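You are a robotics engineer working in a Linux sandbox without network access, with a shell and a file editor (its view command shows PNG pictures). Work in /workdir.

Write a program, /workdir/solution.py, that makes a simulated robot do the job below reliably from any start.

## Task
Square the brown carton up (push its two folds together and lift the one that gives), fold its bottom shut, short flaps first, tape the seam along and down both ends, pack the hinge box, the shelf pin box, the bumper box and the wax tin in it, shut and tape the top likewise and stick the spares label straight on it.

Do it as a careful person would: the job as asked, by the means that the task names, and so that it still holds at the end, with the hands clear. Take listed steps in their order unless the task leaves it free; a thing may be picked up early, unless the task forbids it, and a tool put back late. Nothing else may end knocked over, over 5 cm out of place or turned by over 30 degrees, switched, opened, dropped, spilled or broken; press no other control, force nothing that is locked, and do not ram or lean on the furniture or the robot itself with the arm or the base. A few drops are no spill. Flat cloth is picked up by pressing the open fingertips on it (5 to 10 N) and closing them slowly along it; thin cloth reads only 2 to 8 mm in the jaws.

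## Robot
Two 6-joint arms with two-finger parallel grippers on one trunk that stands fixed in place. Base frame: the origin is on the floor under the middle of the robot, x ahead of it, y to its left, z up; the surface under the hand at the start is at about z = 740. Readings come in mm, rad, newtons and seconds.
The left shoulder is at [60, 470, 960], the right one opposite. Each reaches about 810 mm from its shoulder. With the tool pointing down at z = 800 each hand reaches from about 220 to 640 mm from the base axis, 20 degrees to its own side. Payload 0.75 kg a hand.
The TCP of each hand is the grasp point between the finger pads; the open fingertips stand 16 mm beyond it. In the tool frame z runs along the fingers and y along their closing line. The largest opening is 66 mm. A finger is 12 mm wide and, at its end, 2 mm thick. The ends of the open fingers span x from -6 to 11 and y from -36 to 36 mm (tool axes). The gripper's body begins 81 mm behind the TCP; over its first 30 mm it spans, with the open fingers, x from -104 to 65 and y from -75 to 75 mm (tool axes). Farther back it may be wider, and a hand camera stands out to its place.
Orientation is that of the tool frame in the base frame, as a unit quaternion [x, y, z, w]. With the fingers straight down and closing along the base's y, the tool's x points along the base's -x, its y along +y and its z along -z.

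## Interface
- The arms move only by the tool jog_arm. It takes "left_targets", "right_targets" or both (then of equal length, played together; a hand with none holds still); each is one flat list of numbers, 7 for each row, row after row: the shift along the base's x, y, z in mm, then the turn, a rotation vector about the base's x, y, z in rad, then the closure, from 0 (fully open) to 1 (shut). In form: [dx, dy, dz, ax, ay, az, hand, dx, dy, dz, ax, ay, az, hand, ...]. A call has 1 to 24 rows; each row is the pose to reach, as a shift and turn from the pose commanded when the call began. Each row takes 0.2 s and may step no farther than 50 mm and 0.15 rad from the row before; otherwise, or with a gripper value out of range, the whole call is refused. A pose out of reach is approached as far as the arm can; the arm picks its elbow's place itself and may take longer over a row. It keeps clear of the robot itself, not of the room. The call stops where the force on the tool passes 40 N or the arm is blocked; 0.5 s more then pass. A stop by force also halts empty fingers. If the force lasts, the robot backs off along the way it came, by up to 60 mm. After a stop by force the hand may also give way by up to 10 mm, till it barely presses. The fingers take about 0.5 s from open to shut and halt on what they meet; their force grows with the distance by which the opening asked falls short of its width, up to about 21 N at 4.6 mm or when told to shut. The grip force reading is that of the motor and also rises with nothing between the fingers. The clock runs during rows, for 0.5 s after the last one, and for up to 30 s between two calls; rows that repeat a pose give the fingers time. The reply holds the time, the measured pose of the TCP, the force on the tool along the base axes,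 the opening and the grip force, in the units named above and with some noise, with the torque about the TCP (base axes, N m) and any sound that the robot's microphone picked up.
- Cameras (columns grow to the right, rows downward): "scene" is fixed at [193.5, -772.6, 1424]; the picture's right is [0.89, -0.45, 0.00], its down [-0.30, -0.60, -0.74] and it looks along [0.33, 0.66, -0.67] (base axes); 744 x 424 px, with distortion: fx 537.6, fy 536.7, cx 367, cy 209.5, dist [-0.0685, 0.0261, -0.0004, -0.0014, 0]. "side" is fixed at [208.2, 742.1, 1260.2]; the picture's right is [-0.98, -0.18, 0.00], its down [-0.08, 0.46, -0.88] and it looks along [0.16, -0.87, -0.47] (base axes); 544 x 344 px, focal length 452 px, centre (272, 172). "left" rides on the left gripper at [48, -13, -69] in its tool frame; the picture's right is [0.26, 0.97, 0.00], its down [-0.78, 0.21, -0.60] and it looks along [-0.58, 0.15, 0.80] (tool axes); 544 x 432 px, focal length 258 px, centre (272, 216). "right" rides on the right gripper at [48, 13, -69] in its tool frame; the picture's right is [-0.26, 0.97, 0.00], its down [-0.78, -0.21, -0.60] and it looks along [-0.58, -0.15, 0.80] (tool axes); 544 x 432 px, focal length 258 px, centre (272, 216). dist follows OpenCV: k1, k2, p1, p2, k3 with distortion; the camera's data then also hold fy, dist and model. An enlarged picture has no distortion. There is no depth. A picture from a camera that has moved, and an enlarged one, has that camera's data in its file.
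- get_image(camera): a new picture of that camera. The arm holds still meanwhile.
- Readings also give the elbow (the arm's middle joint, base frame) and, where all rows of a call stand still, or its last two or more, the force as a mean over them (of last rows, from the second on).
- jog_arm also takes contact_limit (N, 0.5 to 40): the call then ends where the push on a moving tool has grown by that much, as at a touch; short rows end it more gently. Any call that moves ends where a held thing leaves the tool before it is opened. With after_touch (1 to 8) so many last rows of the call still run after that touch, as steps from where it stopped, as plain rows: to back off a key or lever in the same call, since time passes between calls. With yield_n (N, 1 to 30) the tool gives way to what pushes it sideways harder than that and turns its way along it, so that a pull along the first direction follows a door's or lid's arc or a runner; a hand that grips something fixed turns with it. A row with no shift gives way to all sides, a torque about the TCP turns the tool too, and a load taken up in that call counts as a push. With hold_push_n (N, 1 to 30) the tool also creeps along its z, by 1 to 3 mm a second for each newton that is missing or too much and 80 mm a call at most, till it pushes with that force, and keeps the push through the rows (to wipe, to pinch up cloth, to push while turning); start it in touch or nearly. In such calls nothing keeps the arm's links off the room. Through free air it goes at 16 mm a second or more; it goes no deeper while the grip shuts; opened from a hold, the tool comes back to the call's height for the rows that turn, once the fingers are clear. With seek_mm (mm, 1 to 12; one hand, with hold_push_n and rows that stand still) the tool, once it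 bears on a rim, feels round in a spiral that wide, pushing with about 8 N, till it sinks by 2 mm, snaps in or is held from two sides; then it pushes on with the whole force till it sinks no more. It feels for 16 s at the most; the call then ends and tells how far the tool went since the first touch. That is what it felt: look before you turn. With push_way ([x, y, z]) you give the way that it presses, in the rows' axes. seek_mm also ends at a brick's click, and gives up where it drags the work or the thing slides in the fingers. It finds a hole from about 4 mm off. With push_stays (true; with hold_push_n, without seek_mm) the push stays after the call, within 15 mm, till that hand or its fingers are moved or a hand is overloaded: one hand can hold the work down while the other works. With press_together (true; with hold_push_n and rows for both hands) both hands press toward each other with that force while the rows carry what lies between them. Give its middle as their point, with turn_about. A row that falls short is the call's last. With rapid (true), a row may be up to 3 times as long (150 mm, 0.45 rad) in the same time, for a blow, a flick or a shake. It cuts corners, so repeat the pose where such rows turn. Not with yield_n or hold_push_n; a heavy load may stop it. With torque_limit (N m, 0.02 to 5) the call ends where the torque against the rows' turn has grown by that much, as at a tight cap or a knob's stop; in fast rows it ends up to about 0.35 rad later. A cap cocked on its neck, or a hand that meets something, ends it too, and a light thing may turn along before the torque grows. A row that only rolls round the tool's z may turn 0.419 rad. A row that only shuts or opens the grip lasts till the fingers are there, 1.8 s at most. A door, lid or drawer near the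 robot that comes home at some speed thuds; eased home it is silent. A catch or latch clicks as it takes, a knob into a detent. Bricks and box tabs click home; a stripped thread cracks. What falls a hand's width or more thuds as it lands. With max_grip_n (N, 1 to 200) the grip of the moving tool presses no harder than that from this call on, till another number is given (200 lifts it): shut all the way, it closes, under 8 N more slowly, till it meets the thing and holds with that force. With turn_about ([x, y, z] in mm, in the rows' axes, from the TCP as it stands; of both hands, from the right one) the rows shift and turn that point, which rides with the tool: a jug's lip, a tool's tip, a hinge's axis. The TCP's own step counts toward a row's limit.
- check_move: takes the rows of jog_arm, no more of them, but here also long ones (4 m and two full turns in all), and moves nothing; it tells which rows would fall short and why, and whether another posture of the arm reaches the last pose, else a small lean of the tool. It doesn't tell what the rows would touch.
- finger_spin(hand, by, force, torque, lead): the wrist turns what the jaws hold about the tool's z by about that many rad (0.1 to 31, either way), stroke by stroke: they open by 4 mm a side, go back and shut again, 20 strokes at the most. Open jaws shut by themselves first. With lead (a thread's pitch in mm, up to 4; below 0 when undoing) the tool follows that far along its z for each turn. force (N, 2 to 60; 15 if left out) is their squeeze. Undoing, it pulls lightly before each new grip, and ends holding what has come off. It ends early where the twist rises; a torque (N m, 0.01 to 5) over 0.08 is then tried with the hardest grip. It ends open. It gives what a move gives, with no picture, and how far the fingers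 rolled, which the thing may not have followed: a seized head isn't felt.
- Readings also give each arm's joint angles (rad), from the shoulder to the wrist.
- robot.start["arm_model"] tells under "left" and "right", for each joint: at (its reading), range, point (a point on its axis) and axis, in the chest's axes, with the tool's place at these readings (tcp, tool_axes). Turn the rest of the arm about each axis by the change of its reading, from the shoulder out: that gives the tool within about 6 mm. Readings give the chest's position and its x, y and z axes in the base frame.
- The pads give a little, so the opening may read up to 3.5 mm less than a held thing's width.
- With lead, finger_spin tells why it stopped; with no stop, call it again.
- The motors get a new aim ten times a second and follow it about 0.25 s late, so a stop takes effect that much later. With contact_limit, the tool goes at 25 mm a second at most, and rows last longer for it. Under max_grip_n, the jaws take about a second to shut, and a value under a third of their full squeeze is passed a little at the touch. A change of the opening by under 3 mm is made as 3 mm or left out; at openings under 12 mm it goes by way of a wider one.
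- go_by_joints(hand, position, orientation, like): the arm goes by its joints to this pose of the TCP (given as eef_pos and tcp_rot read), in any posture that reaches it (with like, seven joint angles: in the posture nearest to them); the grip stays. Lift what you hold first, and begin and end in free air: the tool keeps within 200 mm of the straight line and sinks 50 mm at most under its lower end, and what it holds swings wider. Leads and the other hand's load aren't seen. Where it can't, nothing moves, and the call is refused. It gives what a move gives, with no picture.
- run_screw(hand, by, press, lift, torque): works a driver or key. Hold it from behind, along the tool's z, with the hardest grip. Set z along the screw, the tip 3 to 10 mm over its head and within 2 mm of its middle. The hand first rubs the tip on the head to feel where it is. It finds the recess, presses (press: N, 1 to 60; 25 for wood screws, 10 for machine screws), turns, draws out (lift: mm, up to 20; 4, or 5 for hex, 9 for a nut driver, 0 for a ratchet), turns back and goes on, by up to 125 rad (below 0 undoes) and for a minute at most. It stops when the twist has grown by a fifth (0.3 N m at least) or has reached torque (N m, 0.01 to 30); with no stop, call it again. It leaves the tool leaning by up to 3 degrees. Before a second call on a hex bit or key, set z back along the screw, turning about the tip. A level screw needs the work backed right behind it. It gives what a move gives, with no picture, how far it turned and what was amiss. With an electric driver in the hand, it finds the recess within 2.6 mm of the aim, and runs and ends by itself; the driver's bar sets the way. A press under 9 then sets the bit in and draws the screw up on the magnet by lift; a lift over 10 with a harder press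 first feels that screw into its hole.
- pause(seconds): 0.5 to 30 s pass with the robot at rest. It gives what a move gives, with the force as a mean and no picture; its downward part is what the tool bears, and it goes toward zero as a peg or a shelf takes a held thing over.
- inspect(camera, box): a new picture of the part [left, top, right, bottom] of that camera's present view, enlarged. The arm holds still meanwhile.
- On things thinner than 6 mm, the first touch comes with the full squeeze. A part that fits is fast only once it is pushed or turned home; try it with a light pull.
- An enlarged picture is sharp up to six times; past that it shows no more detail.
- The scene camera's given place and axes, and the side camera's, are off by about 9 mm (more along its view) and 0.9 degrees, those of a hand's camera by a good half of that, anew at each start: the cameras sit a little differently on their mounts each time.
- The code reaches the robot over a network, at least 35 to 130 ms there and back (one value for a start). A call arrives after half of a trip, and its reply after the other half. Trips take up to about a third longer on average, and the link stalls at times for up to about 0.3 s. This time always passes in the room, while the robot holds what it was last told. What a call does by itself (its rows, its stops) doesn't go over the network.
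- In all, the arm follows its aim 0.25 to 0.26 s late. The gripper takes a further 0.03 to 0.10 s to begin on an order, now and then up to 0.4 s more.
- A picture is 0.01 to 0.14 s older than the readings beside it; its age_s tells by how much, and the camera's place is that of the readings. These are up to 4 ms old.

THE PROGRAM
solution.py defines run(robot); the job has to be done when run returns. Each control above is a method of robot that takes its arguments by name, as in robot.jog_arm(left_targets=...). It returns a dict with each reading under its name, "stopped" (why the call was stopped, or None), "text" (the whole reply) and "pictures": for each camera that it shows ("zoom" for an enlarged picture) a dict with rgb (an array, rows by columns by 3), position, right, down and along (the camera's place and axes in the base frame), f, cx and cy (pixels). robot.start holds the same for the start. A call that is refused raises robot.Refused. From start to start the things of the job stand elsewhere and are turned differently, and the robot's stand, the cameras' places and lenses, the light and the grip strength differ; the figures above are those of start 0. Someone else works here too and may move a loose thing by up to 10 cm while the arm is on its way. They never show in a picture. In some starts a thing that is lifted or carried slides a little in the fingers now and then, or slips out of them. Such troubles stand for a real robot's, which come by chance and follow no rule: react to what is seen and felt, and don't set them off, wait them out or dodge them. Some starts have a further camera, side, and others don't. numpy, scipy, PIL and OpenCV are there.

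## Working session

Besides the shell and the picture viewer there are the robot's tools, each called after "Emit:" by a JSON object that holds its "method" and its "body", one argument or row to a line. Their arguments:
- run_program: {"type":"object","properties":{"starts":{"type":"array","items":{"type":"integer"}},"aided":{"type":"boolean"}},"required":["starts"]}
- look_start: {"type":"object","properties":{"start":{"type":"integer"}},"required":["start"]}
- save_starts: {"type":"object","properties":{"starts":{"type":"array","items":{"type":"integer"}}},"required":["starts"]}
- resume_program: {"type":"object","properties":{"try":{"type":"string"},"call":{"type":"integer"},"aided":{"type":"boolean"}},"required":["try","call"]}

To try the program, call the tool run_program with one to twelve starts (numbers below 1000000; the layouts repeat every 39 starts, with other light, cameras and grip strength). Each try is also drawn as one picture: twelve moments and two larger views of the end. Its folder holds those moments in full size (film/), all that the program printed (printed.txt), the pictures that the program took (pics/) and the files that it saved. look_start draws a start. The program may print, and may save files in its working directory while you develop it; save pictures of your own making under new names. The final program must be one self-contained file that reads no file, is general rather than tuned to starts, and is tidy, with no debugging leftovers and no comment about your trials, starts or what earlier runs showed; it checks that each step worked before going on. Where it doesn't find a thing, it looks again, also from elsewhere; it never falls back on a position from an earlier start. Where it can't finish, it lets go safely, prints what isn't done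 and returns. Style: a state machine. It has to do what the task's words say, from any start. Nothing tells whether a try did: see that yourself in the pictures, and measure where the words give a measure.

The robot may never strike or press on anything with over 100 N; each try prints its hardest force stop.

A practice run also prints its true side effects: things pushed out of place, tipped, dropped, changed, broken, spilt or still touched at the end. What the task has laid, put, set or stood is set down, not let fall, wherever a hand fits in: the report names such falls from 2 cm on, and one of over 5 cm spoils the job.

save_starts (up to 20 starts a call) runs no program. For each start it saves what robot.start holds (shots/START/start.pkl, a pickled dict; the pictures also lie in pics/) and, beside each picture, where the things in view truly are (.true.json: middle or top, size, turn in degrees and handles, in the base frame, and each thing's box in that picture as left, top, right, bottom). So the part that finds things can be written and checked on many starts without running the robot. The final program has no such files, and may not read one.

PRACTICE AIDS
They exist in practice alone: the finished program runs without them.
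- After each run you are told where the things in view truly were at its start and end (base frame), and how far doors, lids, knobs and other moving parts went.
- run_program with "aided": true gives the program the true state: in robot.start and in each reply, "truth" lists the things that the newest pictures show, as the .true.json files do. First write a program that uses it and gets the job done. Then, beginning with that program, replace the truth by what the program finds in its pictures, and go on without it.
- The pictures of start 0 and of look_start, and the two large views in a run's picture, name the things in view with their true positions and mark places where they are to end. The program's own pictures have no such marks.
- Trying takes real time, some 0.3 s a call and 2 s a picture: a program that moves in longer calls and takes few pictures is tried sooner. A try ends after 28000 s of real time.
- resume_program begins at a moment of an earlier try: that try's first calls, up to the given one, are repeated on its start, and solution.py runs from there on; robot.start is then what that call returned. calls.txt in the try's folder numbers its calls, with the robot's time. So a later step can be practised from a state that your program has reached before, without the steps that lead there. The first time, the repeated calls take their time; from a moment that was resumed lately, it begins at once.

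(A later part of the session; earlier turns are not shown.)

```bash
cd /workdir; cat src/g_close.py src/h_tape.py src/i_pack.py src/j_label.py
```

```text
# ------------------------------------------------------ folding the flaps shut

class Folding(Erecting):
    """The states that move the flaps of the end that is up."""

    def short_flap(self, hand, angle, slant, off=0):
        """The hand's pose as it bends its short flap to an angle, and the way that it pushes."""
        axes, cos, sin = self.carton.pose()[1], np.cos(np.radians(angle)), np.sin(np.radians(angle))
        side = SIDE[hand] * axes[:, 1]
        out = cos * side + sin * EZ
        tip = self.carton.point(0, SIDE[hand] * 122, 46) + 50 * (cos * EZ - sin * side) + (3 + off) * out
        R = lean(side, np.interp(angle, (0, 90, 150), (slant, 35, 16)))
        return tip_at(tip, R, np.interp(angle, (20, 60), (-6, 10))), -out

    def short_angle(self, hand):
        """How far the hand's fingertips have bent their short flap."""
        (p, R), (centre, axes) = self.pose(hand), self.carton.pose()
        _, y, z = (p + R @ vec(10, 0, 16) - centre) @ axes
        return np.degrees(np.arctan2(122 - SIDE[hand] * y, z - 46)) + 3

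    def fold_short(self):
        """Bend both short flaps so far in that they spring back to level."""
        wanted = 150 + 4 * self.failures["fold_long"]

        def ways(slant, angles=range(0, 160, 26)):
            return {h: [shifted(self.short_flap(h, 0, slant, 40)[0], 60 * EZ), self.short_flap(h, 0, slant, 14)[0],
                        *(self.short_flap(h, a, slant)[0] for a in angles)] for h in HANDS}

        def bend(start, end):
            steps = {h: [self.short_flap(h, a, slant) for a in np.linspace(start[h], end[h], 12)] for h in HANDS}
            self.move({h: [pose for pose, _ in steps[h][1:]] for h in HANDS}, 12,
                      {h: [3.5 * (end[h] > start[h]) * way for _, way in steps[h]] for h in HANDS})

        slant, postures = self.choose((50, 42, 58, 35), ways, self.obstacles(self.carton), 0.85)
        self.travel(postures, 0.85)
        self.place({h: way[1] for h, way in ways(slant).items()}, 3)
        ends = dict.fromkeys(HANDS, wanted + 3)
        bend(dict.fromkeys(HANDS, 0), ends)
        if min(map(self.short_angle, HANDS)) < wanted:
            starts, ends = ends, {h: ends[h] + np.clip(wanted + 2 - self.short_angle(h), 0.1, 15) for h in HANDS}
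            bend(starts, ends)
        reached = min(map(self.short_angle, HANDS))
        self.wait(10)
        bend(ends, dict.fromkeys(HANDS, 60))
        self.move({h: [shifted(self.arms[h].aim, SIDE[h] * 50 * EY + 70 * EZ)] for h in HANDS})
        if reached < wanted - 8:
            raise Failure("a short flap does not go in far enough")
        self.carton.short = vec(90, 90)
        return self.assess

    def long_flap(self, hand, angle, style, off=0):
        """The hand's pose as it bends its long flap to an angle, and the force that this takes."""
        far, slant, skew = style
        axes, t = self.carton.pose()[1], np.radians(angle)
        cos, sin, side = np.cos(t), np.sin(t), (1 if hand == far else -1) * axes[:, 0]
        reach, skew = np.interp(angle, (0, 60, 90), (74, 70, 62)), np.radians(np.interp(angle, (0, 45, 90), (skew, 20, 8)))
        if angle < 0:  # under the edge of a flap that leans out
            x, z = 94 - 85 * sin + off, 39.5 + 85 * cos
        else:
            x, z = 87 - reach * sin + (2 + off + 5 * cos) * cos, 50.5 + reach * cos + (2 + off) * sin
        R = lean(np.sin(skew) * side + SIDE[hand] * np.cos(skew) * axes[:, 1], slant)
        force = np.interp(angle, (0, 60, 90), (3, 4, 9)) * (-cos * side - sin * EZ)
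        return tip_at(self.carton.point(0, 0, z) + x * side, R, np.interp(angle, (20, 60), (3, 10))), force

    def flare(self):
        """Bend both long flaps out, so that a hand finds room in the mouth."""
        carton = self.carton
        angles = np.linspace(0, 85, 12)

        def at(h, style, angle, off=0, up=0):
            far, slant, y = style
            axes, cos, sin = carton.pose()[1], np.cos(np.radians(angle)), np.sin(np.radians(angle))
            side = (1 if h == far else -1) * axes[:, 0]
            inward = sin * EZ - cos * side
            tip = carton.point(0, SIDE[h] * y, 50.5 + up) + 87 * side + 68 * (sin * side + cos * EZ) + (2 + off + 6 * cos) * inward
            return tip_at(tip, lean(SIDE[h] * axes[:, 1], slant), np.interp(angle, (20, 60), (3, 10))), -3 * inward

        def ways(style):
            return {h: [at(h, style, 0, 14, 60)[0], at(h, style, 0, 14)[0], *(at(h, style, a)[0] for a in angles[::2]),
                        at(h, style, 85)[0]] for h in HANDS}

        styles = [(far, slant, y) for y in (10, 35) for slant in (35, 45, 25) for far in (RIGHT, LEFT)]
        style, postures = self.choose(styles, ways, [*self.obstacles(carton), *carton.boxes()[6:]], 0.85)
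        self.travel(postures, 0.85)
        self.place({h: way[1] for h, way in ways(style).items()}, 3)
        self.move({h: [at(h, style, a)[0] for a in angles] for h in HANDS}, 12,
                  {h: [ZERO, *(at(h, style, a)[1] for a in angles)] for h in HANDS})
        self.wait(10)
        self.move({h: [*(at(h, style, a)[0] for a in (70, 55, 40)), at(h, style, 35, 15, 60)[0]] for h in HANDS}, 15, free=False)
        carton.long = vec(-50, -50)
        return self.assess

    def on_seam(self, hand, x, y, z=0):
        """The hand's pose with its fingertips on the shut flaps."""
        return tip_at(self.carton.point(x, y, 52.5 + z), lean(SIDE[hand] * self.carton.pose()[1][:, 1], 55))

    def fold_long(self):
        """Fold both long flaps down, and leave the left hand astride the seam."""
        first = min(self.carton.long.min() - 12, 0) if self.carton.long.min() < -8 else 0
        angles = np.linspace(first, 90, int((90 - first) / 7.5) + 1)

        def ways(style):
            return {h: [shifted(self.long_flap(h, first, style, 20)[0], 60 * EZ), self.long_flap(h, first, style, 12)[0],
                        *(self.long_flap(h, a, style)[0] for a in (*angles[::3], 90))] for h in HANDS}

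        styles = [(far, slant, skew) for skew in (28, 15) for slant in (55, 63, 45) for far in (RIGHT, LEFT)]
        style, postures = self.choose(styles, ways, self.obstacles(self.carton), 0.85)
        self.travel(postures, 0.85)
        self.place({h: way[1] for h, way in ways(style).items()}, 3)
        for part in (angles[angles < 48], angles[angles > 40]):
            steps = {h: [self.long_flap(h, a, style) for a in part] for h in HANDS}
            stopped = self.move({h: [pose for pose, _ in steps[h][1:]] for h in HANDS}, 12,
                                {h: [force for _, force in steps[h]] for h in HANDS})
            if stopped or max(apart(self.pose(h), self.arms[h].aim)[0] for h in HANDS) > 24:
                self.move({h: [self.long_flap(h, a, style, 12)[0] for a in (min(part[-1] - 40, 45), 0)] for h in HANDS}, 12, free=False)
                self.carton.short = vec(75, 75)
                raise Failure("the long flaps jam")
        side = 1 if style[0] == RIGHT else -1
        self.move({LEFT: [self.on_seam(LEFT, -28 * side, 40)], RIGHT: [self.on_seam(RIGHT, 28 * side, -30)]}, 12,
                  {LEFT: -8 * EZ, RIGHT: -10 * EZ})
        self.move({LEFT: [self.on_seam(LEFT, -28 * side, 40, 8)]}, 4, free=False)
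        self.arms[LEFT].grip = 0
        self.place({LEFT: self.on_seam(LEFT, 0, 55, 8)}, 4, step=10)
        self.move({LEFT: [self.on_seam(LEFT, 0, 55)]}, 4, {LEFT: [ZERO, -18 * EZ]})
        self.lift_off({RIGHT: [25 * EZ, vec(0, -100, 110)]}, 25)
        self.carton.long, self.tape[:], self.pressed[:] = vec(90, 90), False, 0
        return self.fetch_gun


# --------------------------------------------------------------------- taping

class Taping(Folding):
    """The states that lay the tape. A strip runs up the right wall and past the middle of the seam."""

    def hold_seam(self):
        """Set the left hand astride the seam."""
        way = [self.on_seam(LEFT, 0, 85, 70), self.on_seam(LEFT, 0, 55, 8), self.on_seam(LEFT, 0, 55)]
        self.travel(self.choose([0], lambda _: {LEFT: way})[1], 0)
        self.place({LEFT: way[1]}, 3)
        self.move({LEFT: way[2:]}, 4, {LEFT: [ZERO, -18 * EZ]})
        return self.fetch_gun

    def gun_swung(self, place, pitch, hold, lift=0):
        """The hand's pose as the gun is tipped up on its nose at a place."""
        nose = held(self.gun.pose(place), (Gun.NOSE, np.eye(3)))
        point = Gun.GRIP + pitch / hold[3] * (hold[:3] - Gun.GRIP)
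        return held(held(shifted(nose, lift * EZ), (-ry(pitch) @ Gun.NOSE, ry(pitch))), self.gun.hand((*point, pitch)))

    def fetch_gun(self):
        """Take the gun by its handle. Its nose stays down as it is lifted, so it swings in the jaws."""
        gun, arm = self.gun, self.arms[RIGHT]
        self.see_carton([RIGHT])
        if self.carton.long.min() < 82:
            raise Failure("the long flaps are not held down")

        def way(twist):
            poses = [self.gun_swung(gun.place, pitch, Gun.HOLD) for pitch in (0, 12, 25, 37, 50)]
            poses = [shifted(poses[0], 150 * EZ), shifted(poses[0], 45 * EZ), *poses, shifted(poses[-1], 60 * EZ)]
            return {RIGHT: [(p, rz(twist) @ R) for p, R in poses]}

        for _ in range(3):
            twist, postures = self.choose((0, 4, -4, 8, -8), way, self.obstacles(gun), 0.1)
            self.travel(postures, 0.1)
            if self.confirm(gun, self.view(RIGHT)):
                break
        else:
            raise Failure("the tape gun does not stay in its place")
        if gun.home is None or np.linalg.norm((gun.place - gun.home)[:2]) > 30:
            gun.home = gun.place
        high, above, grasp, *up = way(twist)[RIGHT]
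        self.place({RIGHT: above})
        self.place({RIGHT: grasp}, 2, 1, step=15)
        self.grip({RIGHT: 1})
        if not 16 < self.opening(RIGHT) < 27:
            self.grip({RIGHT: 0})
            self.move({RIGHT: [high]})
            raise Failure("the tape gun is not in the grip")
        gun.place, gun.hold, arm.load = None, Gun.HOLD, 3 * EZ
        self.move({RIGHT: up}, 18)
        return self.lay_tape

    def check_gun(self):
        """Bring up to date how the gun sits in the jaws."""
        if not 16 < self.opening(RIGHT) < 27:
            self.arms[RIGHT].unload()
            self.gun.place, self.gun.hold = self.gun.home, None
            self.grip({RIGHT: 0})
            raise Failure("the tape gun has left the grip")
        self.gun.refit_hold(self.view(RIGHT))
        p, R = self.gun.hand()
        self.arms[RIGHT].carried = (np.vstack([box.points(35) for box in self.gun.bulk[1:]]) - p) @ R

    def roller_at(self, y, z, slant=None):
        """The hand's pose with the roller at y and so high over the flaps; at the wall the gun lies as level as the table allows."""
        roller = self.carton.point(0, y, 52.5 + z)
        if slant is None:
            slant = min(78, 60.2 + np.degrees(np.arcsin(np.clip((roller[2] - TABLE - 57) / 120, -1, 1))))
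        R = self.carton.pose()[1] @ rx(slant) @ np.column_stack([-EZ, -EY, -EX])
        return held((roller - R @ Gun.ROLLER, R), self.gun.hand())

    def press_on(self, pieces, way, forces):
        """Press the roller on one piece after another, at two spots and ever harder until tape is heard to come off.

        Between the pieces it is eased, as rolling under load drags the carton along."""
        for i, spots in pieces.items():
            for force, spot in itertools.product(forces, spots):
                self.move({RIGHT: [shifted(spot, -3 * way), spot, spot]}, 4, {RIGHT: np.outer((0, 0, 0.6, 1), force * way)})
                if self.heard("rip"):
                    forces = [f for f in forces if f >= force - 2]
                    self.pressed[i] += Carton.PIECES[i][1] != 0  # on a wall in the shade, the sound tells more than the look
                    break
            self.pressed[i] += 1

    def lay_tape(self):
        carton, at, toward = self.carton, self.roller_at, self.carton.pose()[1][:, 1]
        bare = {i: piece for i, piece in enumerate(Carton.PIECES[:10]) if not self.tape[i]}
        wall, seam = {i: z for i, (_, z) in bare.items() if z}, {i: y for i, (y, z) in bare.items() if not z}
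        self.check_gun()
        way = [at(-215, 30, 45), at(-175, -42), at(-136, -42), at(-136, -10), at(-112, 28, 15), at(14, 13, 15)]
        self.travel(self.choose([0], lambda _: {RIGHT: way}, [TRUNK])[1])
        self.move({LEFT: [self.on_seam(LEFT, 0, 55, -2)]}, 1, {LEFT: -24 * EZ})
        if wall:
            self.check_gun()
            self.move({RIGHT: [at(-175, min(wall.values()))]}, 20)
            self.place({RIGHT: at(-146, min(wall.values()))})
            self.press_on({i: [at(-136, z), at(-136, z + 5)] for i, z in wall.items()}, toward, (4.5, 6, 7.5))
            carton.place[:2] += toward[:2] * np.clip((self.pose(RIGHT)[0] - self.arms[RIGHT].aim[0]) @ toward - 1, 0, 20)
            self.move({RIGHT: [at(-152, max(wall.values()) + 5), at(-150, 0), at(-140, 30, 45)]}, 15)
        if seam:
            self.move({RIGHT: [at(min(seam.values()), 30, 15)]}, 15)
            self.check_gun()
            self.place({RIGHT: at(min(seam.values()) - 2, 21, 15)}, step=5)
            self.press_on({i: [at(y - 2, 13, 15), at(y + 5, 13, 15)] for i, y in seam.items()}, -EZ, (6, 8, 10, 13))
            self.move({RIGHT: [shifted(self.pose(RIGHT), 30 * EZ), at(-20, 140, 15)]}, 22)
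        self.move({RIGHT: [at(-200, 100, 15)]}, 25)
        return self.return_gun

    def return_gun(self):
        """Set the gun's nose down, and lay it over on its side where it was."""
        gun, arm = self.gun, self.arms[RIGHT]
        self.check_gun()

        def way(twist):
            place, swing = gun.home + vec(0, 0, twist), gun.hold[3]
            return {RIGHT: [self.gun_swung(place, swing, gun.hold, 70),
                            *(self.gun_swung(place, k * swing, gun.hold) for k in (1, 0.75, 0.5, 0.25, 0))]}

        twist, postures = self.choose((0, 4, -4, 8, -8), way, [TRUNK])
        self.travel(postures)
        self.check_gun()
        self.move({RIGHT: way(twist)[RIGHT][1:]}, 15, free=False)
        gun.place, gun.hold = gun.home + vec(0, 0, twist), None
        arm.unload()
        self.move({RIGHT: [arm.aim]}, free=False)
        self.grip({RIGHT: 0.2})
        self.move({RIGHT: [shifted(arm.aim, 150 * EZ)]})
        self.confirm(gun, self.view(RIGHT))
        self.lift_off({LEFT: [20 * EZ, vec(0, 65, 90)]})
        return self.assess


# --------------------------------------------------------------------- packing

class Packing(Taping):
    """The states that pack the goods. They are stacked under the seam, clear of the short flaps as these are bent in."""

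    STACK = ((15, 0), (47, 40), (-21, 40), (-19, 70))  # for each good: its x in the carton, and its height over the floor

    def unpacked(self):
        return [good for good in self.goods if good not in self.packed]

    def slot(self, good, twist):
        """A good's pose in the stack."""
        x, z = self.STACK[self.goods.index(good)]
        return held(self.carton.pose(), (vec(x, 0, z - 48.8), rz(twist)))

    def descent(self, good, hold, twist):
        """The hand's way from over the mouth down to a good's slot."""
        p, R = self.slot(good, twist)
        return [held((vec(*p[:2], TABLE + 200), R), hold), held((p, R), hold)]

    def ascent(self, good, hold, place=None):
        """The hand's way up with a good, at last leaning toward its shoulder."""
        p, R = held(good.pose(place), hold)
        tilt = turn(0.35 * np.cross(EZ, unit((self.arms[RIGHT].shoulder - p) * (1, 1, 0))))
        return [(p, R), (p + 95 * EZ, R), (p + 210 * EZ, tilt @ R)]

    def entries(self, good):
        """The holds and twists with which the right hand finds room in the carton, and their marks."""
        found, boxes = [], self.obstacles(good)
        for hold in self.holds(good):
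            twist = heading(hold[1][:, 1] * (1, -1, 1)) + 90
            if abs(hold[1][2, 1]) < 0.05:
                found += [(self.rate(RIGHT, self.descent(good, hold, t), boxes, closure(good.size[1] + 10))[0], hold, t)
                          for t in (twist, twist + 180)]
        best = max(mark for mark, *_ in found)
        return [entry for entry in found if entry[0] > max(0, min(0.6, best - 0.2))]

    def plan_packing(self, good, entries, place):
        """The mark of the best way to pack a good from a place, its hold and twist, and the posture to begin in."""
        best, boxes = (-1, None, None, None), self.obstacles(good)
        for _, hold, twist in entries:
            way = [*self.approach(good, hold, place), *self.ascent(good, hold, place), self.descent(good, hold, twist)[0]]
            mark, Q = self.rate(RIGHT, way, boxes, closure(good.size[1] + 18))
            if mark > best[0]:
                best = mark, hold, twist, Q[0]
            if mark > 0.8:
                break
        return best

    def relay(self):
        """With the left hand, bring the next good to where the right one can take it."""
        good = self.unpacked()[0]
        entries, wall = self.entries(good), self.carton.point(0, 124, 0)[1]
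        places = self.free_places(good, np.arange(240, 440, 25), wall + vec(85, 100, 115),
                                  [good.place[2]] if good.is_round else range(0, 360, 30))
        rated = []
        for place in sorted(places, key=lambda place: np.linalg.norm(place[:2] - (280, wall)) + abs(wrap(place[2], 180)) / 2):
            rated.append((self.plan_packing(good, entries, place)[0], place))
            if sum(mark > 0.7 for mark, _ in rated) >= 8:
                break
        places = [place for mark, place in sorted(rated, key=lambda item: -min(item[0], 0.7)) if mark > 0.2]
        if self.transfer(LEFT, good, places[:20]):
            return self.pack
        for other in sorted(self.unpacked()[1:], key=lambda other: np.linalg.norm((other.place - good.place)[:2])):
            room = [Box.spanning((0, 700), (-500, wall + 190), (TABLE, TABLE + 100)),
                    Box.spanning((-110, 110), (-110, 110), (0, 100)).moved(*good.pose())]
            places = self.free_places(other, np.arange(220, 500, 20), np.arange(110, 440, 20), [other.place[2]], room)
            if distances(other.boxes()[0].points(15), room).min() < 0 and self.transfer(LEFT, other, places[:40]):
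                return self.relay
        raise Failure(f"the {good.name} cannot be brought within reach")

    def pack(self):
        """Set the next good on the stack."""
        good = self.unpacked()[0]
        mark, hold, twist, posture = self.plan_packing(good, self.entries(good), good.place)
        if mark < 0.05:
            return self.relay
        self.make_way(RIGHT)
        self.travel({RIGHT: posture}, 0)
        if not self.confirm(good, self.view(RIGHT)):
            return self.pack
        way, (over, down) = self.ascent(good, hold), self.descent(good, hold, twist)
        self.take(RIGHT, good, hold)
        self.carry([*way[1:], over], 25)
        self.place({RIGHT: over}, 3)
        self.place({RIGHT: shifted(down, 8 * EZ)}, step=20)
        self.move({RIGHT: [shifted(down, -EZ)]}, 4, free=False)
        p, R = self.slot(good, twist)
        good.foot = p[2]
        self.let_go((*p[:2], heading(R[:, 0])), [shifted(down, 45 * EZ), over])
        if not good.refit(self.look(p, 330, {RIGHT: itertools.product((-120, -90, -150), (15, 22))})):
            raise Failure(f"the {good.name} does not show in the carton")
        self.packed.append(good)
        if not self.unpacked():
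            self.things = [thing for thing in self.things if thing not in self.goods]
        return self.assess


# ------------------------------------------------------------------- labelling

class Labelling(Packing):
    """The states that stick the label on the near long flap, with its long side along the seam."""

    def label_laid(self, angle=0, up=0):
        """The label's pose on the carton, tipped up on its far end."""
        end = held(self.carton.pose(), (vec(-43, -50, 52.5 + up), rz(-90)))
        return held(end, (ry(angle) @ vec(-57, 0, 0), ry(angle)))

    def laying(self, hold):
        """The left hand's way down with the label, which droops, so that its far end touches first."""
        tip, axes = hold[0] + hold[1] @ vec(2, 0, 16), self.label_laid()[1] @ hold[1]
        return [tip_at(held(self.label_laid(angle, up), (tip, axes))[0], axes, 2)
                for angle, up in ((36, 60), (36, 18), (36, 3), (25, 3), (12, 3), (0, 3))]

    def fetch_label(self):
        """Pinch the label by the end that stands out, and peel it off the feeder."""
        label, feeder = self.label, self.feeder
        self.make_way(LEFT)
        views = self.look(feeder.pose()[0] + 75 * EZ, 230, {LEFT: itertools.product((150, 120, 180), (30, 40, 50))})
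        if not feeder.refit(views):
            self.find(feeder)
            return self.fetch_label
        if not label.refit(views, [feeder.place + rz(feeder.place[2]) @ vec(-26, 0, 0)]):
            raise Failure("the label is not on its feeder")

        def hold(option):
            skew, flip, slant = option
            return tip_at(vec(-44, 0, -1), lean(rz(skew) @ -EX, slant) @ rz(90 * flip), 2)

        def way(option):
            p, R = held(shifted(label.pose(), Label.HEIGHT * EZ), hold(option))
            back = label.pose()[1] @ -EX
            return {LEFT: [(p + out * back + up * EZ, R) for out, up in ((45, 70), (38, 6), (0, 0), (13, 25), (33, 70), (60, 130))]
                    + self.laying(hold(option))[:2]}

        options = [(skew, flip, slant) for skew in (0, -15, -30, -45) for slant in (72, 66) for flip in (1, -1)]
        option, postures = self.choose(options, way, self.obstacles(feeder), 0.55)
        _, before, grasp, *away, high, _ = way(option)[LEFT]
        self.travel(postures, 0.55)
        self.place({LEFT: before})
        self.place({LEFT: grasp}, 1.5, step=15)
        self.grip({LEFT: 1})
        label.hold = hold(option)
        self.move({LEFT: away[:1]}, 6)
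        self.move({LEFT: away[1:]}, 12)
        self.move({LEFT: [high]}, 25)
        return self.stick_label

    def stick_label(self):
        """Lay the label down from its far end, let go of it, and dab it on."""
        label, axes = self.label, self.carton.pose()[1]

        def dab(y, up=0):
            return tip_at(self.label_laid()[0] + axes @ vec(0, y, up), lean(-axes[:, 1], 30))

        def press(y):
            self.move({RIGHT: [dab(y, 9), dab(y), dab(y)]}, 7, {RIGHT: np.outer((0, 0, -2, -6), EZ)})

        self.place({LEFT: self.laying(label.hold)[0]})
        views = self.look(self.label_laid(36, 60)[0], 260, {RIGHT: itertools.product((-90, -110, -70), (30, 38, 46))})
        if not label.refit_hold(views, self.pose(LEFT)):
            label.hold = None
            raise Failure("the label is not in the grip")
        self.place({LEFT: self.laying(label.hold)[1]})
        way = [dab(-130, 110), dab(-42, 9), dab(45)]
        self.travel(self.choose([0], lambda _: {RIGHT: way}, self.obstacles(self.carton))[1], 0.3)
        self.move({LEFT: self.laying(label.hold)[2:]}, 6, free=False)
        self.place({RIGHT: dab(-42, 15)})
        press(-42)
        press(-15)
        p, R = self.arms[LEFT].aim
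        self.arms[LEFT].grip = 0.85
        self.move({LEFT: [(p + 3 * EZ, R), (p + 4 * EZ, R), (p + 30 * axes[:, 1] + 6 * EZ, R)]}, 5, free=False)
        label.hold, label.stuck = None, True
        self.move({LEFT: [(p + 120 * axes[:, 1] + 80 * EZ, R)]})
        for y in (10, 30, 48):
            self.move({RIGHT: [shifted(self.arms[RIGHT].aim, 9 * EZ)]}, 9, free=False)
            press(y)
        self.move({RIGHT: [dab(48, 30), dab(-100, 110)]})
        return self.assess

    def label_skew(self):
        """How far the label on the carton is turned from the seam."""
        label, (p, R) = self.label, self.label_laid()
        label.foot = p[2] - Label.HEIGHT
        if not label.refit(self.look(p, 280, {RIGHT: itertools.product((-90, -120), (20, 30))}), [(*p[:2], heading(R[:, 0]))]):
            raise Failure("the label does not show on the carton")
        return wrap(label.place[2] - heading(R[:, 0]), 180)
```

```bash
cd /workdir; cat dev.py dry.py; ls runs/108_start17; head -c 9000 runs/108_start17/printed.txt
```

```text
import pickle,time,os
np.set_printoptions(precision=1,suppress=True,linewidth=220)
class Counted:
    def __init__(s,robot,n): s.r,s.n,s.start,s.Refused,s.truth,s.fresh,s.clock=robot,n,robot.start,robot.Refused,{},set(),0
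    def __getattr__(s,k):
        f=getattr(s.r,k)
        def g(**a):
            r=f(**a); s.n+=1; s.clock=r.get('clock',s.clock)
            if r.get('truth'): s.fresh={t['name'] for t in r['truth']}; s.truth.update({t['name']:t for t in r['truth']})
            if r.get('stopped'): print('  #%d STOP'%s.n,r['stopped'][:130])
            for l in r.get('text','').split('\n'):
                if l.startswith('heard'): print('  #%d'%s.n,l[:90])
            return r
        return g
def part(b,n): return b.robot.truth.get('brown carton '+n)
def cstate(b):
    o=[]
    for n,t in sorted(b.robot.truth.items()):
        if n not in b.robot.fresh: continue
        if n=='brown carton' and t['tilt']%90>2 and t['tilt']%90<88: o.append('tilt%.0f'%t['tilt'])
        elif n.startswith('brown carton') and 'now' in t and (n.endswith('left wall') or abs(t['now'])>2.5 and 'flap' in n): o.append(''.join(w[0] if w!='bottom' else 'B' for w in n.split()[2:])+f"={t['now']:.0f}")
    try:
        l,r=vec(*part(b,'left wall')['centre']),vec(*part(b,'right wall')['centre'])
        if l[1]<r[1]: l,r=r,l
        o.insert(0,'c%s y%.1f'%(((l+r)/2).round().astype(int).tolist(),heading(l-r)-90))
    except TypeError: pass
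    return ' '.join(o)
def pr(b,tag='',hs=HANDS,extra=''):
    print('  #%d'%b.robot.n,tag,*['%s%s F%s'%(h[0],(b.pose(h)[0]).round().astype(int).tolist(),b.force(h).round().astype(int).tolist()) for h in hs],cstate(b),extra)
TRUE={'tape gun':'red tape gun'}
def compare(b,thing):
    t=b.robot.truth.get(TRUE.get(thing.name,thing.name))
    if thing.name=='flat carton' and 'brown carton' in b.robot.truth:
        t=dict(b.robot.truth['brown carton']); a=np.radians(t['yaw']); t['centre']=vec(*t['centre'])+85*vec(np.cos(a),np.sin(a),0)
    if t is None or thing.place is None: return '%s %s'%(thing.name,thing.place)
    return '%s %s err %s %.0f'%(thing.name.split()[0],thing.place.round().astype(int).tolist(),(thing.place[:2]-t['centre'][:2]).round(1),0 if len(thing.yaws)==1 else wrap(thing.place[2]-t['yaw'],90))
def unfold(b,views):
    "the right wall, top and left wall of a shut carton, rectified from each view"
    c=b.carton
    if c.lying or c.long.min()<75: return
    S=np.arange(-230,230.); X=np.arange(-95,95.); p,R=c.pose()
    g=np.dstack(np.broadcast_arrays(X[:,None],np.clip(S,-123.8,123.8)[None],52.5-np.maximum(abs(S)-123.8,0)[None]))
    print('   taped',''.join('.#'[int(k)] for k in c.taped(views)))
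    im=np.vstack([v.from_above(v.rgb,p+g@R.T) for v in views]); im[:5,10::20]=255
    cv2.imwrite('top_%d.png'%b.robot.n,im[...,::-1])
def dump(name,views,*rest):
    views=[copy.copy(v) for v in views]
    for v in views: v.shares,v.known,v.lit=None,{},None
    pickle.dump((views,*rest),open(name,'wb'))
class Dev(Job):
    VERBOSE=()
    def see_carton(s,*a,**k):
        c0=copy.copy(s.carton),s.former; look=s.look; s.look=lambda *a,**k:(setattr(s,'last',look(*a,**k)) or s.last)
        try: v=super().see_carton(*a,**k); unfold(s,v); return v
        finally:
            del s.look; dump('see_%d.pkl'%s.robot.n,s.last,c0,s.table,cstate(s))
            c=s.carton; print('  #%d seen'%s.robot.n,c.place,'sh %.0f'%c.shear,c.short.round(),c.long.round(),np.round(getattr(s,'marks',0),2).tolist(),'| true',cstate(s))
    def pack(s):
        g=s.unpacked()[0]
        try: return super().pack()
        finally:
            if g in s.packed: print('  packed',compare(s,g),s.robot.truth[g.name]['centre'],s.robot.truth[g.name].get('tilt'))
    def stick_label(s):
        try: return super().stick_label()
        finally: print('  label in hand',getattr(s.label,'debug',0),s.robot.truth.get('spares label'))
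    def confirm(s,thing,view):
        r=super().confirm(thing,view); print('  #%d confirm'%s.robot.n,r,compare(s,thing)); return r
    def check_gun(s):
        v=s.view; s.view=lambda h:(s.kept.append(v(h)) or s.kept[-1]); s.kept=[]
        try: super().check_gun()
        finally:
            del s.view; t=s.robot.truth.get('red tape gun')
            if t and s.kept:
                p,R=held(s.pose(RIGHT),inverse(s.gun.hand())); print('  #%d hold'%s.robot.n,s.gun.hold,'centre err',p+R@vec(0,0,29)-t['centre'],'tilt %.0f/%.0f yaw %.0f/%.0f'%(np.degrees(np.arccos(R[2,2])),t['tilt'],heading(R[:,0]),t['yaw']))
                pickle.dump((s.kept[-1],t,s.gun.hold),open('gun_%d.pkl'%s.robot.n,'wb'))
            s.kept=[]
    def move(s,ways,*a,**k):
        r=super().move(ways,*a,**k)
        if s.now in s.VERBOSE: pr(s,'',list(ways))
        return r
class Any(pickle.Unpickler):
    def find_class(s,m,n): return globals()[n] if m in('<run_path>','solution') else super().find_class(m,n)
def register():
    import sys,types
    sys.modules.setdefault(__name__,types.ModuleType(__name__)).__dict__.update(globals())
def defaults(b):
    register()
    f=Job(type('R',(),{'start':b.reply})())
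    for k,v in f.__dict__.items(): b.__dict__.setdefault(k,v)
    for n in ('carton','gun','feeder'):
        for k,v in getattr(f,n).__dict__.items(): getattr(b,n).__dict__.setdefault(k,v)
def start(robot,ck=None):
    if ck:
        import glob
        n,state,d=Any(open(glob.glob('/workdir/runs/%s*/ck_%s.pkl'%ck)[0],'rb')).load()
        b=Dev.__new__(Dev); b.__dict__.update(d); b.robot=Counted(robot,n); b.read(robot.start); defaults(b)
        if robot.start.get('truth'): b.robot.truth={t['name']:t for t in robot.start['truth']}
        return b,getattr(b,state)
    register(); b=Dev(Counted(robot,0)); return b,b.calibrate
def save(b,state):
    d={k:v for k,v in b.__dict__.items() if k not in('robot','last')}; d['reply']={k:v for k,v in d['reply'].items() if k!='pictures'}
    pickle.dump((b.robot.n,state.__name__,d),open('ck_%d.pkl'%b.robot.n,'wb'))
def drive(b,state,stop=(),most=110,catch=True):
    while state and (most:=most-1)>=0:
        b.now=state.__name__
        if b.now not in('calibrate','survey'): save(b,state)
        print('== #%d t=%.0f cpu %.0f %s'%(b.robot.n,b.robot.clock,time.process_time(),b.now))
        if b.now in stop: break
        if b.now=='lay_out': print('  ',' | '.join(compare(b,t) for t in b.things if t is not b.carton),'front',b.table.front)
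        state=b.step(state) if catch else state()
        if max(b.failures.values(),default=0)>=b.MOST_FAILURES: b.give_up(); break
        if b.now=='lay_out': print('   station',b.station,'bench',b.bench)
def surveyed(robot):
    "skip the calibration on a start that has one on file"
    import glob
    for f in glob.glob('/workdir/v/sv*.pkl'):
        n,state,d=Any(open(f,'rb')).load()
        if np.abs(vec(*d['reply']['left_joint angles'])-robot.start['left_joint angles']).max()<.01 and np.abs(vec(*d['reply']['right_joint angles'])-robot.start['right_joint angles']).max()<.01:
            b=Dev.__new__(Dev); b.__dict__.update(d); b.robot=Counted(robot,0); b.read(robot.start); b.now=''; defaults(b)
            for a in b.arms.values(): b.rebase(a)
            b.park(*HANDS); return b,b.lay_out
def true_gun(b):
    "true roller place in the true carton's frame, slant and cant"
    from scipy.optimize import least_squares
    t=b.robot.truth['red tape gun']; c=vec(*t['centre']); h=vec(*t['handles'][0])-c
    p0,R0=held(b.pose(RIGHT),inverse(b.gun.hand()))
    def res(r):
        R=turn(r)@R0
        return [*(R@vec(-86.5,-18,0)*0+R@HV-h),(np.degrees(np.arccos(R[2,2]))-t['tilt'])*1.5,*(r*2)]
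    R=turn(least_squares(res,ZERO).x)@R0
    C,yaw=true_carton(b); Y=rz(yaw); Rc=Y.T@R
    return (c+R@(Gun.ROLLER-vec(0,0,29))-C)@Y-52.5*EZ,np.degrees(np.arctan2(Rc[1,0],-Rc[2,0])),np.degrees(np.arcsin(Rc[2,2])),np.degrees(np.arcsin(Rc[1,2]))
HV=vec(-94,-18,0)
def true_carton(b):
    "true centre and yaw of a standing carton from the parts in view"
    T=b.robot.truth; best=None
    for p,q,o in (('',' back wall',0),(' left wall',' right wall',90),(' front bottom flap',' back bottom flap',0),(' front top flap',' back top flap',0),(' left bottom flap',' right bottom flap',90)):
        p,q='brown carton'+p,'brown carton'+q
        if p in T and q in T and (best is None or not best[0]) and abs(T[p].get('now',0)-T[q].get('now',0))*('flap' in p)<4:
            u,w=vec(*T[p]['centre']),vec(*T[q]['centre']); f=p in b.robot.fresh and q in b.robot.fresh
            if best is None or f: best=f,(u+w)/2,wrap(heading(u-w)-o,180)
    if best is None: return b.carton.pose()[0],b.carton.place[2]
    best[1][2]=b.carton.pose()[0][2]
    return best[1:]
def prg(b,tag=''):
    p,R=held(b.pose(RIGHT),inverse(b.gun.hand())); c,Y=b.carton.pose(); tr,s,cant,toe=true_gun(b)
    print('  #%d'%b.robot.n,tag,'est',((p+R@Gun.ROLLER-c)@Y-52.5*EZ).round(),'true',tr.round(),'s%.0f c%.0f t%.0f'%(s,cant,toe),'F',b.force(RIGHT).round(),b.force(LEFT).round()[2],true_carton(b)[0][:2],'%.1f'%true_carton(b)[1])
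# dry.py SOURCE [first] [stop]: run the states with ideal kinematics and no pictures. SOURCE: cal set number or run/ck
import sys,glob,pickle,time
__name__='solution'
import types; M=sys.modules['solution']=types.ModuleType('solution')
exec('\n'.join(open(f).read() for f in sorted(glob.glob('/workdir/src/*.py'))+['/workdir/dev.py']),M.__dict__); globals().update({k:v for k,v in M.__dict__.items() if not k.startswith('__')})
class Fake:
    n=0; clock=0; truth={}; fresh=set()
class Dry(Job):
    quiet=False; width=None
    def follow(s,tracks,forces=None,free=True,rest=1,**o):
        for h,Q in tracks.items():
            a=s.arms[h]; m=min((np.array(Q)-a.LIMITS[0]).min(),(a.LIMITS[1]-np.array(Q)).min())
            if m<0.03 and not s.quiet: print('     margin',h,round(m,2),Q[-1])
            a.q=np.array(Q[-1]); a.goal=a.command=a.q
        s.robot.clock+=.2*len(Q)+.7; s.robot.n+=1
    def play(s,*a,**k): s.robot.clock+=1
    def wait(s,t): s.robot.clock+=t
    def view(s,h): s.robot.clock+=3; return None
    def opening(s,h): return 66*(1-s.arms[h].grip)
    def short_angle(s,h): return 170
    def check_gun(s):
        s.arms[RIGHT].grip=2/3; Gun.refit_hold=lambda *a:True; super().check_gun()
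    def grip(s,c,**k): super().grip({h:2/3 if s.now=='fetch_gun' and v==1 else v for h,v in c.items()},**k)
    def has(s,h,g): return True
    def confirm(s,t,v): return True
    def heard(s,x): return 1
    def see_carton(s,*a):
        s.former=None; return super().see_carton(*a)
    def lay_tape(s):
        r=super().lay_tape(); s.laid[:10]=True; return r
    def spin(s):
        r=super().spin(); s.laid=s.laid[::-1] if s.carton.place[2]==0 else s.laid; return r
    def fold_long(s):
        s.laid=np.zeros(18,bool); Carton.taped=lambda c,v,e=1:s.laid.copy(); return super().fold_long()
    def plan_standing(s,*a):
        r=super().plan_standing(*a)
        if s.now=='stand' and (r[0]<.5 or not s.quiet): print('     stand %.2f'%r[0],s.carton.place.round(),s.station)
        return r
    def plan_packing(s,g,e,p):
        r=super().plan_packing(g,e,p)
        if s.now=='pack' and r[0]>.05 and (r[0]<.5 or not s.quiet or max(x[0] for x in e)<.5): print('     pack %s %.2f'%(g.name,r[0]),np.round([x[0] for x in e][:5],2).tolist(),'pitch %.0f'%np.degrees(np.arccos(-r[1][1][2,2])))
        return r
    def choose(s,options,way_of,boxes=(),grip=None):
        import inspect; who=inspect.stack()[1].function
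        o,q=super().choose(options,way_of,boxes,grip); m=[round(float(s.rate(h,w,boxes,grip)[0]),2) for h,w in way_of(o).items()]
        if min(m)<.5 or not s.quiet and who!='look': print('     %s %s %s'%(who,str(o)[:50].replace('\n',''),m))
        return o,q
    def plan_squaring(s,*a):
        r=super().plan_squaring(*a)
        if s.now!='lay_out' and r[1]: print('     square %.2f'%r[0],r[1][2:])
        return r
    def transfer(s,h,g,places):
        p=g.place; r=super().transfer(h,g,places)
        if not s.quiet or not r: print('     transfer',h,g.name,p.round(),'->',g.place.round() if r else 'NO',len(places))
        return r
def surveyed(s):
    f=f'/workdir/v/sv{s}.pkl'
    if not glob.glob(f):
        D,T,S=pickle.load(open(f'/workdir/runs/080_start{s}/cal.pkl','rb'))
        Fake.start=S; b=Dry(Fake())
        for h,q,c in D: b.arms[h].q=q; b.views.append(View(b.arms[h],c,66))
        b.points=calibrate(b.views)
        for h,arm in b.arms.items(): arm.table_tone=table_tone([v for v in b.views if v.arm is arm]); arm.q=arm.goal=arm.command=b.PARK
        b.survey(); b.robot.truth={t['name']:t for t in T}
        print(' | '.join(compare(b,t) for t in b.things if t is not b.carton),b.table.front)
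        pickle.dump((0,'lay_out',{k:v for k,v in b.__dict__.items() if k!='robot'}),open(f,'wb'))
    return f
def load(src):
    f=surveyed(src) if src.isdigit() else src if src.endswith('.pkl') else glob.glob('/workdir/runs/%s*/ck_%s.pkl'%tuple(src.split('/')))[0]
    n,state,d=Any(open(f,'rb')).load(); b=Dry(type('F',(Fake,),{'start':d['reply']})()); b.__dict__.update(d); defaults(b); return b,state
def dry(b,state,stop=None):
    Thing.refit=lambda s,v,st=None:(st and setattr(s,'place',st[0])) or True; Carton.refit=lambda s,*a,**k:True; Carton.taped=lambda *a:np.zeros(18,bool); Label.refit_hold=lambda *a:True
    state=getattr(b,state)
    while state and state.__name__!=stop:
        b.now=state.__name__; t=time.time()
        if not b.quiet: print('  ',b.now,'t=%.0f'%b.robot.clock)
        state=state()
        if b.now=='lay_out': print('     flat',b.flat.place.round(),'move',(b.bench-b.flat.place).round(),'station',b.station.round())
        if time.time()-t>6: print('     cpu %s %.0f'%(b.now,time.time()-t))
if sys.argv[0].endswith('dry.py'):
    args=[a for a in sys.argv[1:] if a!='-q']; Dry.quiet='-q' in sys.argv
    for src in args[0].split(','):
        b,state=load(src); print('=====',src)
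        try: dry(b,state,args[1] if len(args)>1 else None)
        except Failure as f: print('   FAIL in',b.now,f)
calls.txt
ck_109.pkl
ck_112.pkl
ck_121.pkl
ck_124.pkl
ck_135.pkl
ck_146.pkl
ck_172.pkl
ck_181.pkl
ck_185.pkl
ck_189.pkl
ck_192.pkl
ck_201.pkl
ck_206.pkl
ck_207.pkl
ck_213.pkl
ck_220.pkl
ck_223.pkl
ck_228.pkl
ck_231.pkl
ck_237.pkl
ck_242.pkl
ck_248.pkl
ck_253.pkl
ck_259.pkl
ck_264.pkl
ck_269.pkl
ck_277.pkl
ck_284.pkl
ck_287.pkl
ck_295.pkl
ck_305.pkl
ck_310.pkl
ck_316.pkl
ck_321.pkl
ck_327.pkl
ck_332.pkl
ck_338.pkl
ck_343.pkl
ck_349.pkl
ck_354.pkl
ck_360.pkl
ck_365.pkl
ck_371.pkl
ck_376.pkl
ck_382.pkl
ck_387.pkl
ck_393.pkl
ck_398.pkl
ck_404.pkl
ck_409.pkl
ck_415.pkl
ck_420.pkl
ck_426.pkl
ck_431.pkl
ck_437.pkl
ck_443.pkl
ck_449.pkl
ck_454.pkl
ck_460.pkl
ck_467.pkl
ck_47.pkl
ck_473.pkl
ck_479.pkl
ck_485.pkl
ck_490.pkl
ck_496.pkl
ck_502.pkl
ck_508.pkl
ck_514.pkl
ck_520.pkl
ck_526.pkl
ck_529.pkl
ck_534.pkl
ck_537.pkl
ck_544.pkl
ck_547.pkl
ck_554.pkl
ck_557.pkl
ck_564.pkl
ck_567.pkl
ck_568.pkl
ck_571.pkl
ck_576.pkl
ck_579.pkl
ck_586.pkl
ck_589.pkl
ck_596.pkl
ck_599.pkl
ck_605.pkl
ck_608.pkl
ck_614.pkl
ck_617.pkl
ck_62.pkl
ck_623.pkl
ck_626.pkl
ck_633.pkl
ck_636.pkl
ck_642.pkl
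ck_645.pkl
ck_65.pkl
ck_79.pkl
ck_82.pkl
ck_94.pkl
ck_97.pkl
film
film.png
gun_147.pkl
gun_151.pkl
gun_160.pkl
gun_173.pkl
gun_175.pkl
pics
printed.txt
see_112.pkl
see_124.pkl
see_137.pkl
see_185.pkl
see_192.pkl
see_206.pkl
see_213.pkl
see_223.pkl
see_231.pkl
see_242.pkl
see_253.pkl
see_264.pkl
see_277.pkl
see_287.pkl
see_305.pkl
see_316.pkl
see_327.pkl
see_338.pkl
see_349.pkl
see_360.pkl
see_371.pkl
see_382.pkl
see_393.pkl
see_404.pkl
see_415.pkl
see_426.pkl
see_437.pkl
see_449.pkl
see_460.pkl
see_473.pkl
see_485.pkl
see_496.pkl
see_508.pkl
see_520.pkl
see_529.pkl
see_537.pkl
see_547.pkl
see_557.pkl
see_567.pkl
see_571.pkl
see_579.pkl
see_589.pkl
see_599.pkl
see_608.pkl
see_617.pkl
see_626.pkl
see_636.pkl
see_645.pkl
see_82.pkl
see_97.pkl
solution.py
top_137.png
top_529.png
top_537.png
top_547.png
top_557.png
top_567.png
top_571.png
top_579.png
top_589.png
top_599.png
top_608.png
top_617.png
top_626.png
top_636.png
top_645.png
== #0 t=0 cpu 0 calibrate
== #47 t=88 cpu 23 survey
== #47 t=88 cpu 30 lay_out
   flat [386, -219, -23] err [-3.9  0.9] 0 | label [628, 121, 28] err [-3.8  2.6] 1 | tape [450, -506, -2] err [-4.6  0.9] 0 | hinge [372, 111, 97] err [-3.3  0.1] 0 | wax [496, 197, 0] err [-0.9 -0.1] 0 | shelf [284, 244, 88] err [-4.   0.8] -0 | bumper [380, 279, 110] err [-3.6  0.8] -0 front 213.0
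   station [ 350. -150.] bench [ 385.9 -219.4  -22.9]
== #47 t=88 cpu 30 clear
  #49 confirm True hinge [372, 111, 97] err [-3.  -0.2] 0
== #62 t=136 cpu 31 clear
== #62 t=136 cpu 31 drag
== #65 t=140 cpu 31 crack
== #79 t=167 cpu 32 assess
  #82 seen [ 386.  -224.2  -23.4] sh 16 [0. 0.] [0. 0.] [1.03] | true c[390, -221, 764] y-23.2 lw=14
== #82 t=173 cpu 32 square
== #94 t=213 cpu 32 assess
  #97 seen [ 419.1 -147.6  -22.9] sh 92 [0. 0.] [0. 0.] [1.02] | true c[424, -148, 828] y-23.0 lw=93
== #97 t=218 cpu 33 stand
== #109 t=244 cpu 33 assess
  #112 seen [ 353.  -146.5    0. ] sh 90 [0. 0.] [0. 2.] [1.01, 0.64] | true c[356, -146, 876] y0.0 lw=89
== #112 t=247 cpu 34 fold_short
== #121 t=276 cpu 34 assess
  #124 seen [ 353.5 -146.5    0. ] sh 89 [90. 90.] [2. 1.] [1.05] | true c[356, -148, 876] y0.2 lBf=93 lw=89 rBf=91
== #124 t=277 cpu 35 fold_long
== #135 t=296 cpu 35 fetch_gun
   taped ..............#...
  #137 seen [ 368.5 -149.5   -7. ] sh 94 [90. 90.] [90. 90.] [1.08] | true c[372, -150, 876] y-6.8 bBf=90 fBf=90 lBf=93 lw=92 rBf=91
  #140 confirm True tape [450, -506, -2] err [-4.6  0.6] 0
== #146 t=317 cpu 36 lay_tape
  #147 hold [-60.5 -17.5  19.2  51.2] centre err [-2.   0.5  0.2] tilt 52/51 yaw 6/7
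  #151 hold [-60.9 -16.4  18.   50.5] centre err [-3.6  0.1  2.2] tilt 89/89 yaw 86/86
  #155 heard: rip
  #156 heard: rip
  #157 heard: rip
  #160 hold [-58.5 -17.4  15.   51. ] centre err [-6.   0.5  2.9] tilt 90/89 yaw 82/89
  #164 heard: rip
  #165 heard: rip
  #166 heard: rip
  #167 heard: rip
  #168 heard: rip
  #169 heard: rip
  #170 heard: rip
  #171 heard: snap
== #172 t=369 cpu 37 return_gun
  #173 hold [-58.9 -16.7  16.   48. ] centre err [-7.8  1.   3.6] tilt 87/89 yaw 93/87
  #175 hold [-59.4 -17.1  18.5  51.6] centre err [-1.7  0.1  1.1] tilt 53/51 yaw 6/6
  #180 confirm True tape [451, -506, 6] err [-3.9  0.2] 0
== #181 t=387 cpu 37 assess
  #185 seen [363.5  50.5 -14.2] sh 190 [90. 90.] [-55.  24.] [0.77] | true c[302, 50, 1032] y10.0 bBf=90 fBf=90 lBf=92 lw=92 rBf=93
== #185 t=395 cpu 38 shift
  #187 STOP stopped in row 4 (left hand): the force on the tool passed its limit at 50 N (the readings are from after the stop); the commanded
  #188 STOP stopped in row 9 (left hand): the force on the tool passed its limit at 41 N (the readings are from after the stop); the commanded
== #189 t=406 cpu 39 assess
  #192 seen [256.  -59.    2.5] sh 184 [90. 90.] [-79.  42.] [0.99] | true c[252, -32, 890] y0.9 tilt78 bBf=90 btf=-6 fBf=90 lBf=92 lw=92 rBf=91
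== #192 t=410 cpu 39 shift
== #201 t=430 cpu 40 assess
  #206 seen [ 280.5 -200.5  -40. ] sh 222 [90. 90.] [-114.   74.] [1.11] | true c[345, -150, 896] y-1.9 tilt79 bBf=90 fBf=90 lBf=92 lw=92 rBf=91
== #206 t=436 cpu 40 shift
shift: the hands find no way to do this step
== #206 t=436 cpu 40 recover
== #207 t=438 cpu 40 assess
  #213 seen [318.5 -65.   -4. ] sh 210 [90. 90.] [-130.   82.] [0.83] | true c[345, -150, 896] y-1.9 tilt79 bBf=90 fBf=90 ftf=-5 lBf=92 lw=92 rBf=91
== #213 t=445 cpu 42 shift
  #218 STOP stopped in row 4 (right hand): the force on the tool passed its limit at 49 N (the readings are from after the stop); the commande
  #219 STOP stopped in row 7 (right hand): the force on the tool passed its limit at 42 N (the readings are from after the stop); the commande
== #220 t=463 cpu 42 assess
  #223 seen [308.  -79.    4.8] sh 212 [90. 90.] [-116.   90.] [0.83] | true c[352, -119, 893] y-1.2 tilt78 bBf=90 fBf=90 lBf=92 lw=92 rBf=91
== #223 t=466 cpu 43 shift
  #225 STOP stopped in row 4 (right hand): the force on the tool passed its limit at 42 N (the readings are from after the stop); the commande
== #228 t=481 cpu 43 assess
  #231 seen [291. -87.   8.] sh 210 [90. 90.] [-112.   90.] [0.92] | true c[339, -131, 892] y0.5 tilt76 bBf=90 fBf=90 lBf=92 lw=92 rBf=91
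== #231 t=484 cpu 43 shift
  #235 STOP stopped in row 4 (right hand): the force on the tool passed its limit at 42 N (the readings are from after the stop); the commande
  #236 STOP stopped in row 8 (right hand): the force on the tool passed its limit at 40 N (the readings are from after the stop); the commande
== #237 t=497 cpu 44 assess
  #242 seen [292. -69.   8.] sh 214 [90. 90.] [-96.  90.] [0.87] | true c[343, -111, 889] y6.1 tilt80 bBf=90 fBf=90 lBf=92 lw=92 rBf=91
== #242 t=503 cpu 44 shift
  #246 STOP stopped in row 4 (right hand): the force on the tool passed its limit at 41 N (the readings are from after the stop); the commande
  #247 STOP stopped in row 8 (right hand): the force on the tool passed its limit at 40 N (the readings are from after the stop); the commande
== #248 t=516 cpu 44 assess
  #253 seen [287.5 -31.    8. ] sh 214 [90. 90.] [-96.  82.] [0.89] | true c[347, -94, 888] y6.1 tilt80 bBf=90 fBf=90 lBf=92 lw=92 rBf=91
== #253 t=522 cpu 45 shift
  #257 STOP stopped in row 4 (right hand): the force on the tool passed its limit at 41 N (the readings are from after the stop); the commande
  #258 STOP stopped in row 6 (right hand): the force on the tool passed its limit at 40 N (the readings are from after the stop); the commande
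== #259 t=535 cpu 45 assess
  #264 seen [292. -11.   8.] sh 214 [90. 90.] [-80.  80.] [0.9] | true c[353, -78, 888] y7.1 tilt81 bBf=90 btf=-26 fBf=90 lBf=92 lw=92 rBf=91
== #264 t=541 cpu 46 shift
  #266 STOP stopped in row 4 (right hand): the force on the tool passed its limit at 41 N (the readings are from after the stop); the commande
== #269 t=557 cpu 46 assess
  #277 seen [363.5 -36.5  -4. ] sh 200 [90. 90.] [-12.  63.] [0.86] | true c[394, -124, 897] y-5.5 bBf=90 fBf=90 ftf=4 lBf=92 lw=92 rBf=91
== #277 t=572 cpu 48 shift
  #282 STOP stopped in row 4 (right hand): the force on the tool passed its limit at 46 N (the readings are from after the stop); the commande
  #283 STOP stopped in row 8 (right hand): the force on the tool passed its limit at 40 N (the readings are from after the stop); the commande
== #284 t=589 cpu 48 assess
  #287 seen [344. -34.  17.] sh 216 [90. 90.] [-52.  90.] [1.09] | true c[386, -88, 888] y-6.1 tilt81 bBf=90 fBf=90 lBf=92 lw=92 rBf=91
== #287 t=594 cpu 48 shift
  #292 STOP stopped in row 2 (right hand): the force on the tool passed its limit at 54 N (the readings are from after the stop); the commande
== #295 t=613 cpu 49 assess
  #305 seen [368. -66.  -3.] sh 199 [90. 90.] [-10.  62.] [0.83] | true c[404, -160, 892] y-6.9 bBf=90 fBf=90 ftf=5 lBf=92 lw=92 rBf=93
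== #305 t=631 cpu 50 shift
  #308 STOP stopped in row 4 (right hand): the force on the tool passed its limit at 42 N (the readings are from after the stop); the commande
  #309 STOP stopped in row 8 (right hand): the force on the tool passed its limit at 42 N (the readings are from after the stop); the commande
== #310 t=644 cpu 50 assess
  #316 seen [369.5 -62.   -2.5] sh 200 [90. 90.] [-10.  66.] [0.83] | true c[406, -155, 892] y-6.5 bBf=90 fBf=90 ftf=4 lBf=92 lw=92 rBf=93
== #316 t=654 cpu 52 shift
  #319 STOP stopped in row 4 (right hand): the force on the tool passed its limit at 49 N (the readings are from after the stop); the commande
  #320 STOP stopped in row 8 (right hand): the force on the tool passed its limit at 40 N (the readings are from after the stop); the commande
== #321 t=666 cpu 52 assess
  #327 seen [368. -58.  -1.] sh 199 [90. 90.] [-10.  62.] [0.84] | true c[408, -150, 892] y-6.2 bBf=90 fBf=90 ftf=3 lBf=92 lw=92 rBf=93
== #327 t=677 cpu 53 shift
  #330 STOP stopped in row 4 (right hand): the force on the tool passed its limit at 42 N (the readings are from after the stop); the commande
  #331 STOP stopped in row 9 (right hand): the force on the tool passed its limit at 42 N (the readings are from after the stop); the commande
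== #332 t=689 cpu 53 assess
  #338 seen [369.  -58.   -0.8] sh 197 [90. 90.] [-2. 62.] [0.84] | true c[408, -150, 892] y-6.5 bBf=90 fBf=90 ftf=4 lBf=92 lw=92 rBf=93
== #338 t=700 cpu 55 shift
  #341 STOP stopped in row 4 (right hand): the force on the tool passed its limit at 43 N (the readings are from after the stop); the commande
  #342 STOP stopped in row 9 (right hand): the force on the tool passed its limit at 40 N (the readings are from after the stop); the commande
== #343 t=712 cpu 55 assess
  #349 seen [370. -56.  -2.] sh 198 [90. 90.] [-2. 62.] [0.84] | true c[408, -150, 892] y-6.4 bBf=90 fBf=90 ftf=4 lBf=92 lw=92 rBf=93
== #349 t=722 cpu 56 shift
  #352 STOP stopped in row 4 (right hand): the force on the tool passed its limit at 50 N (the readings are from after the stop); the commande
  #353 STOP stopped in row 8 (right hand): the force on the tool passed its limit at 43 N (the readings are from after the stop); the commande
=
```

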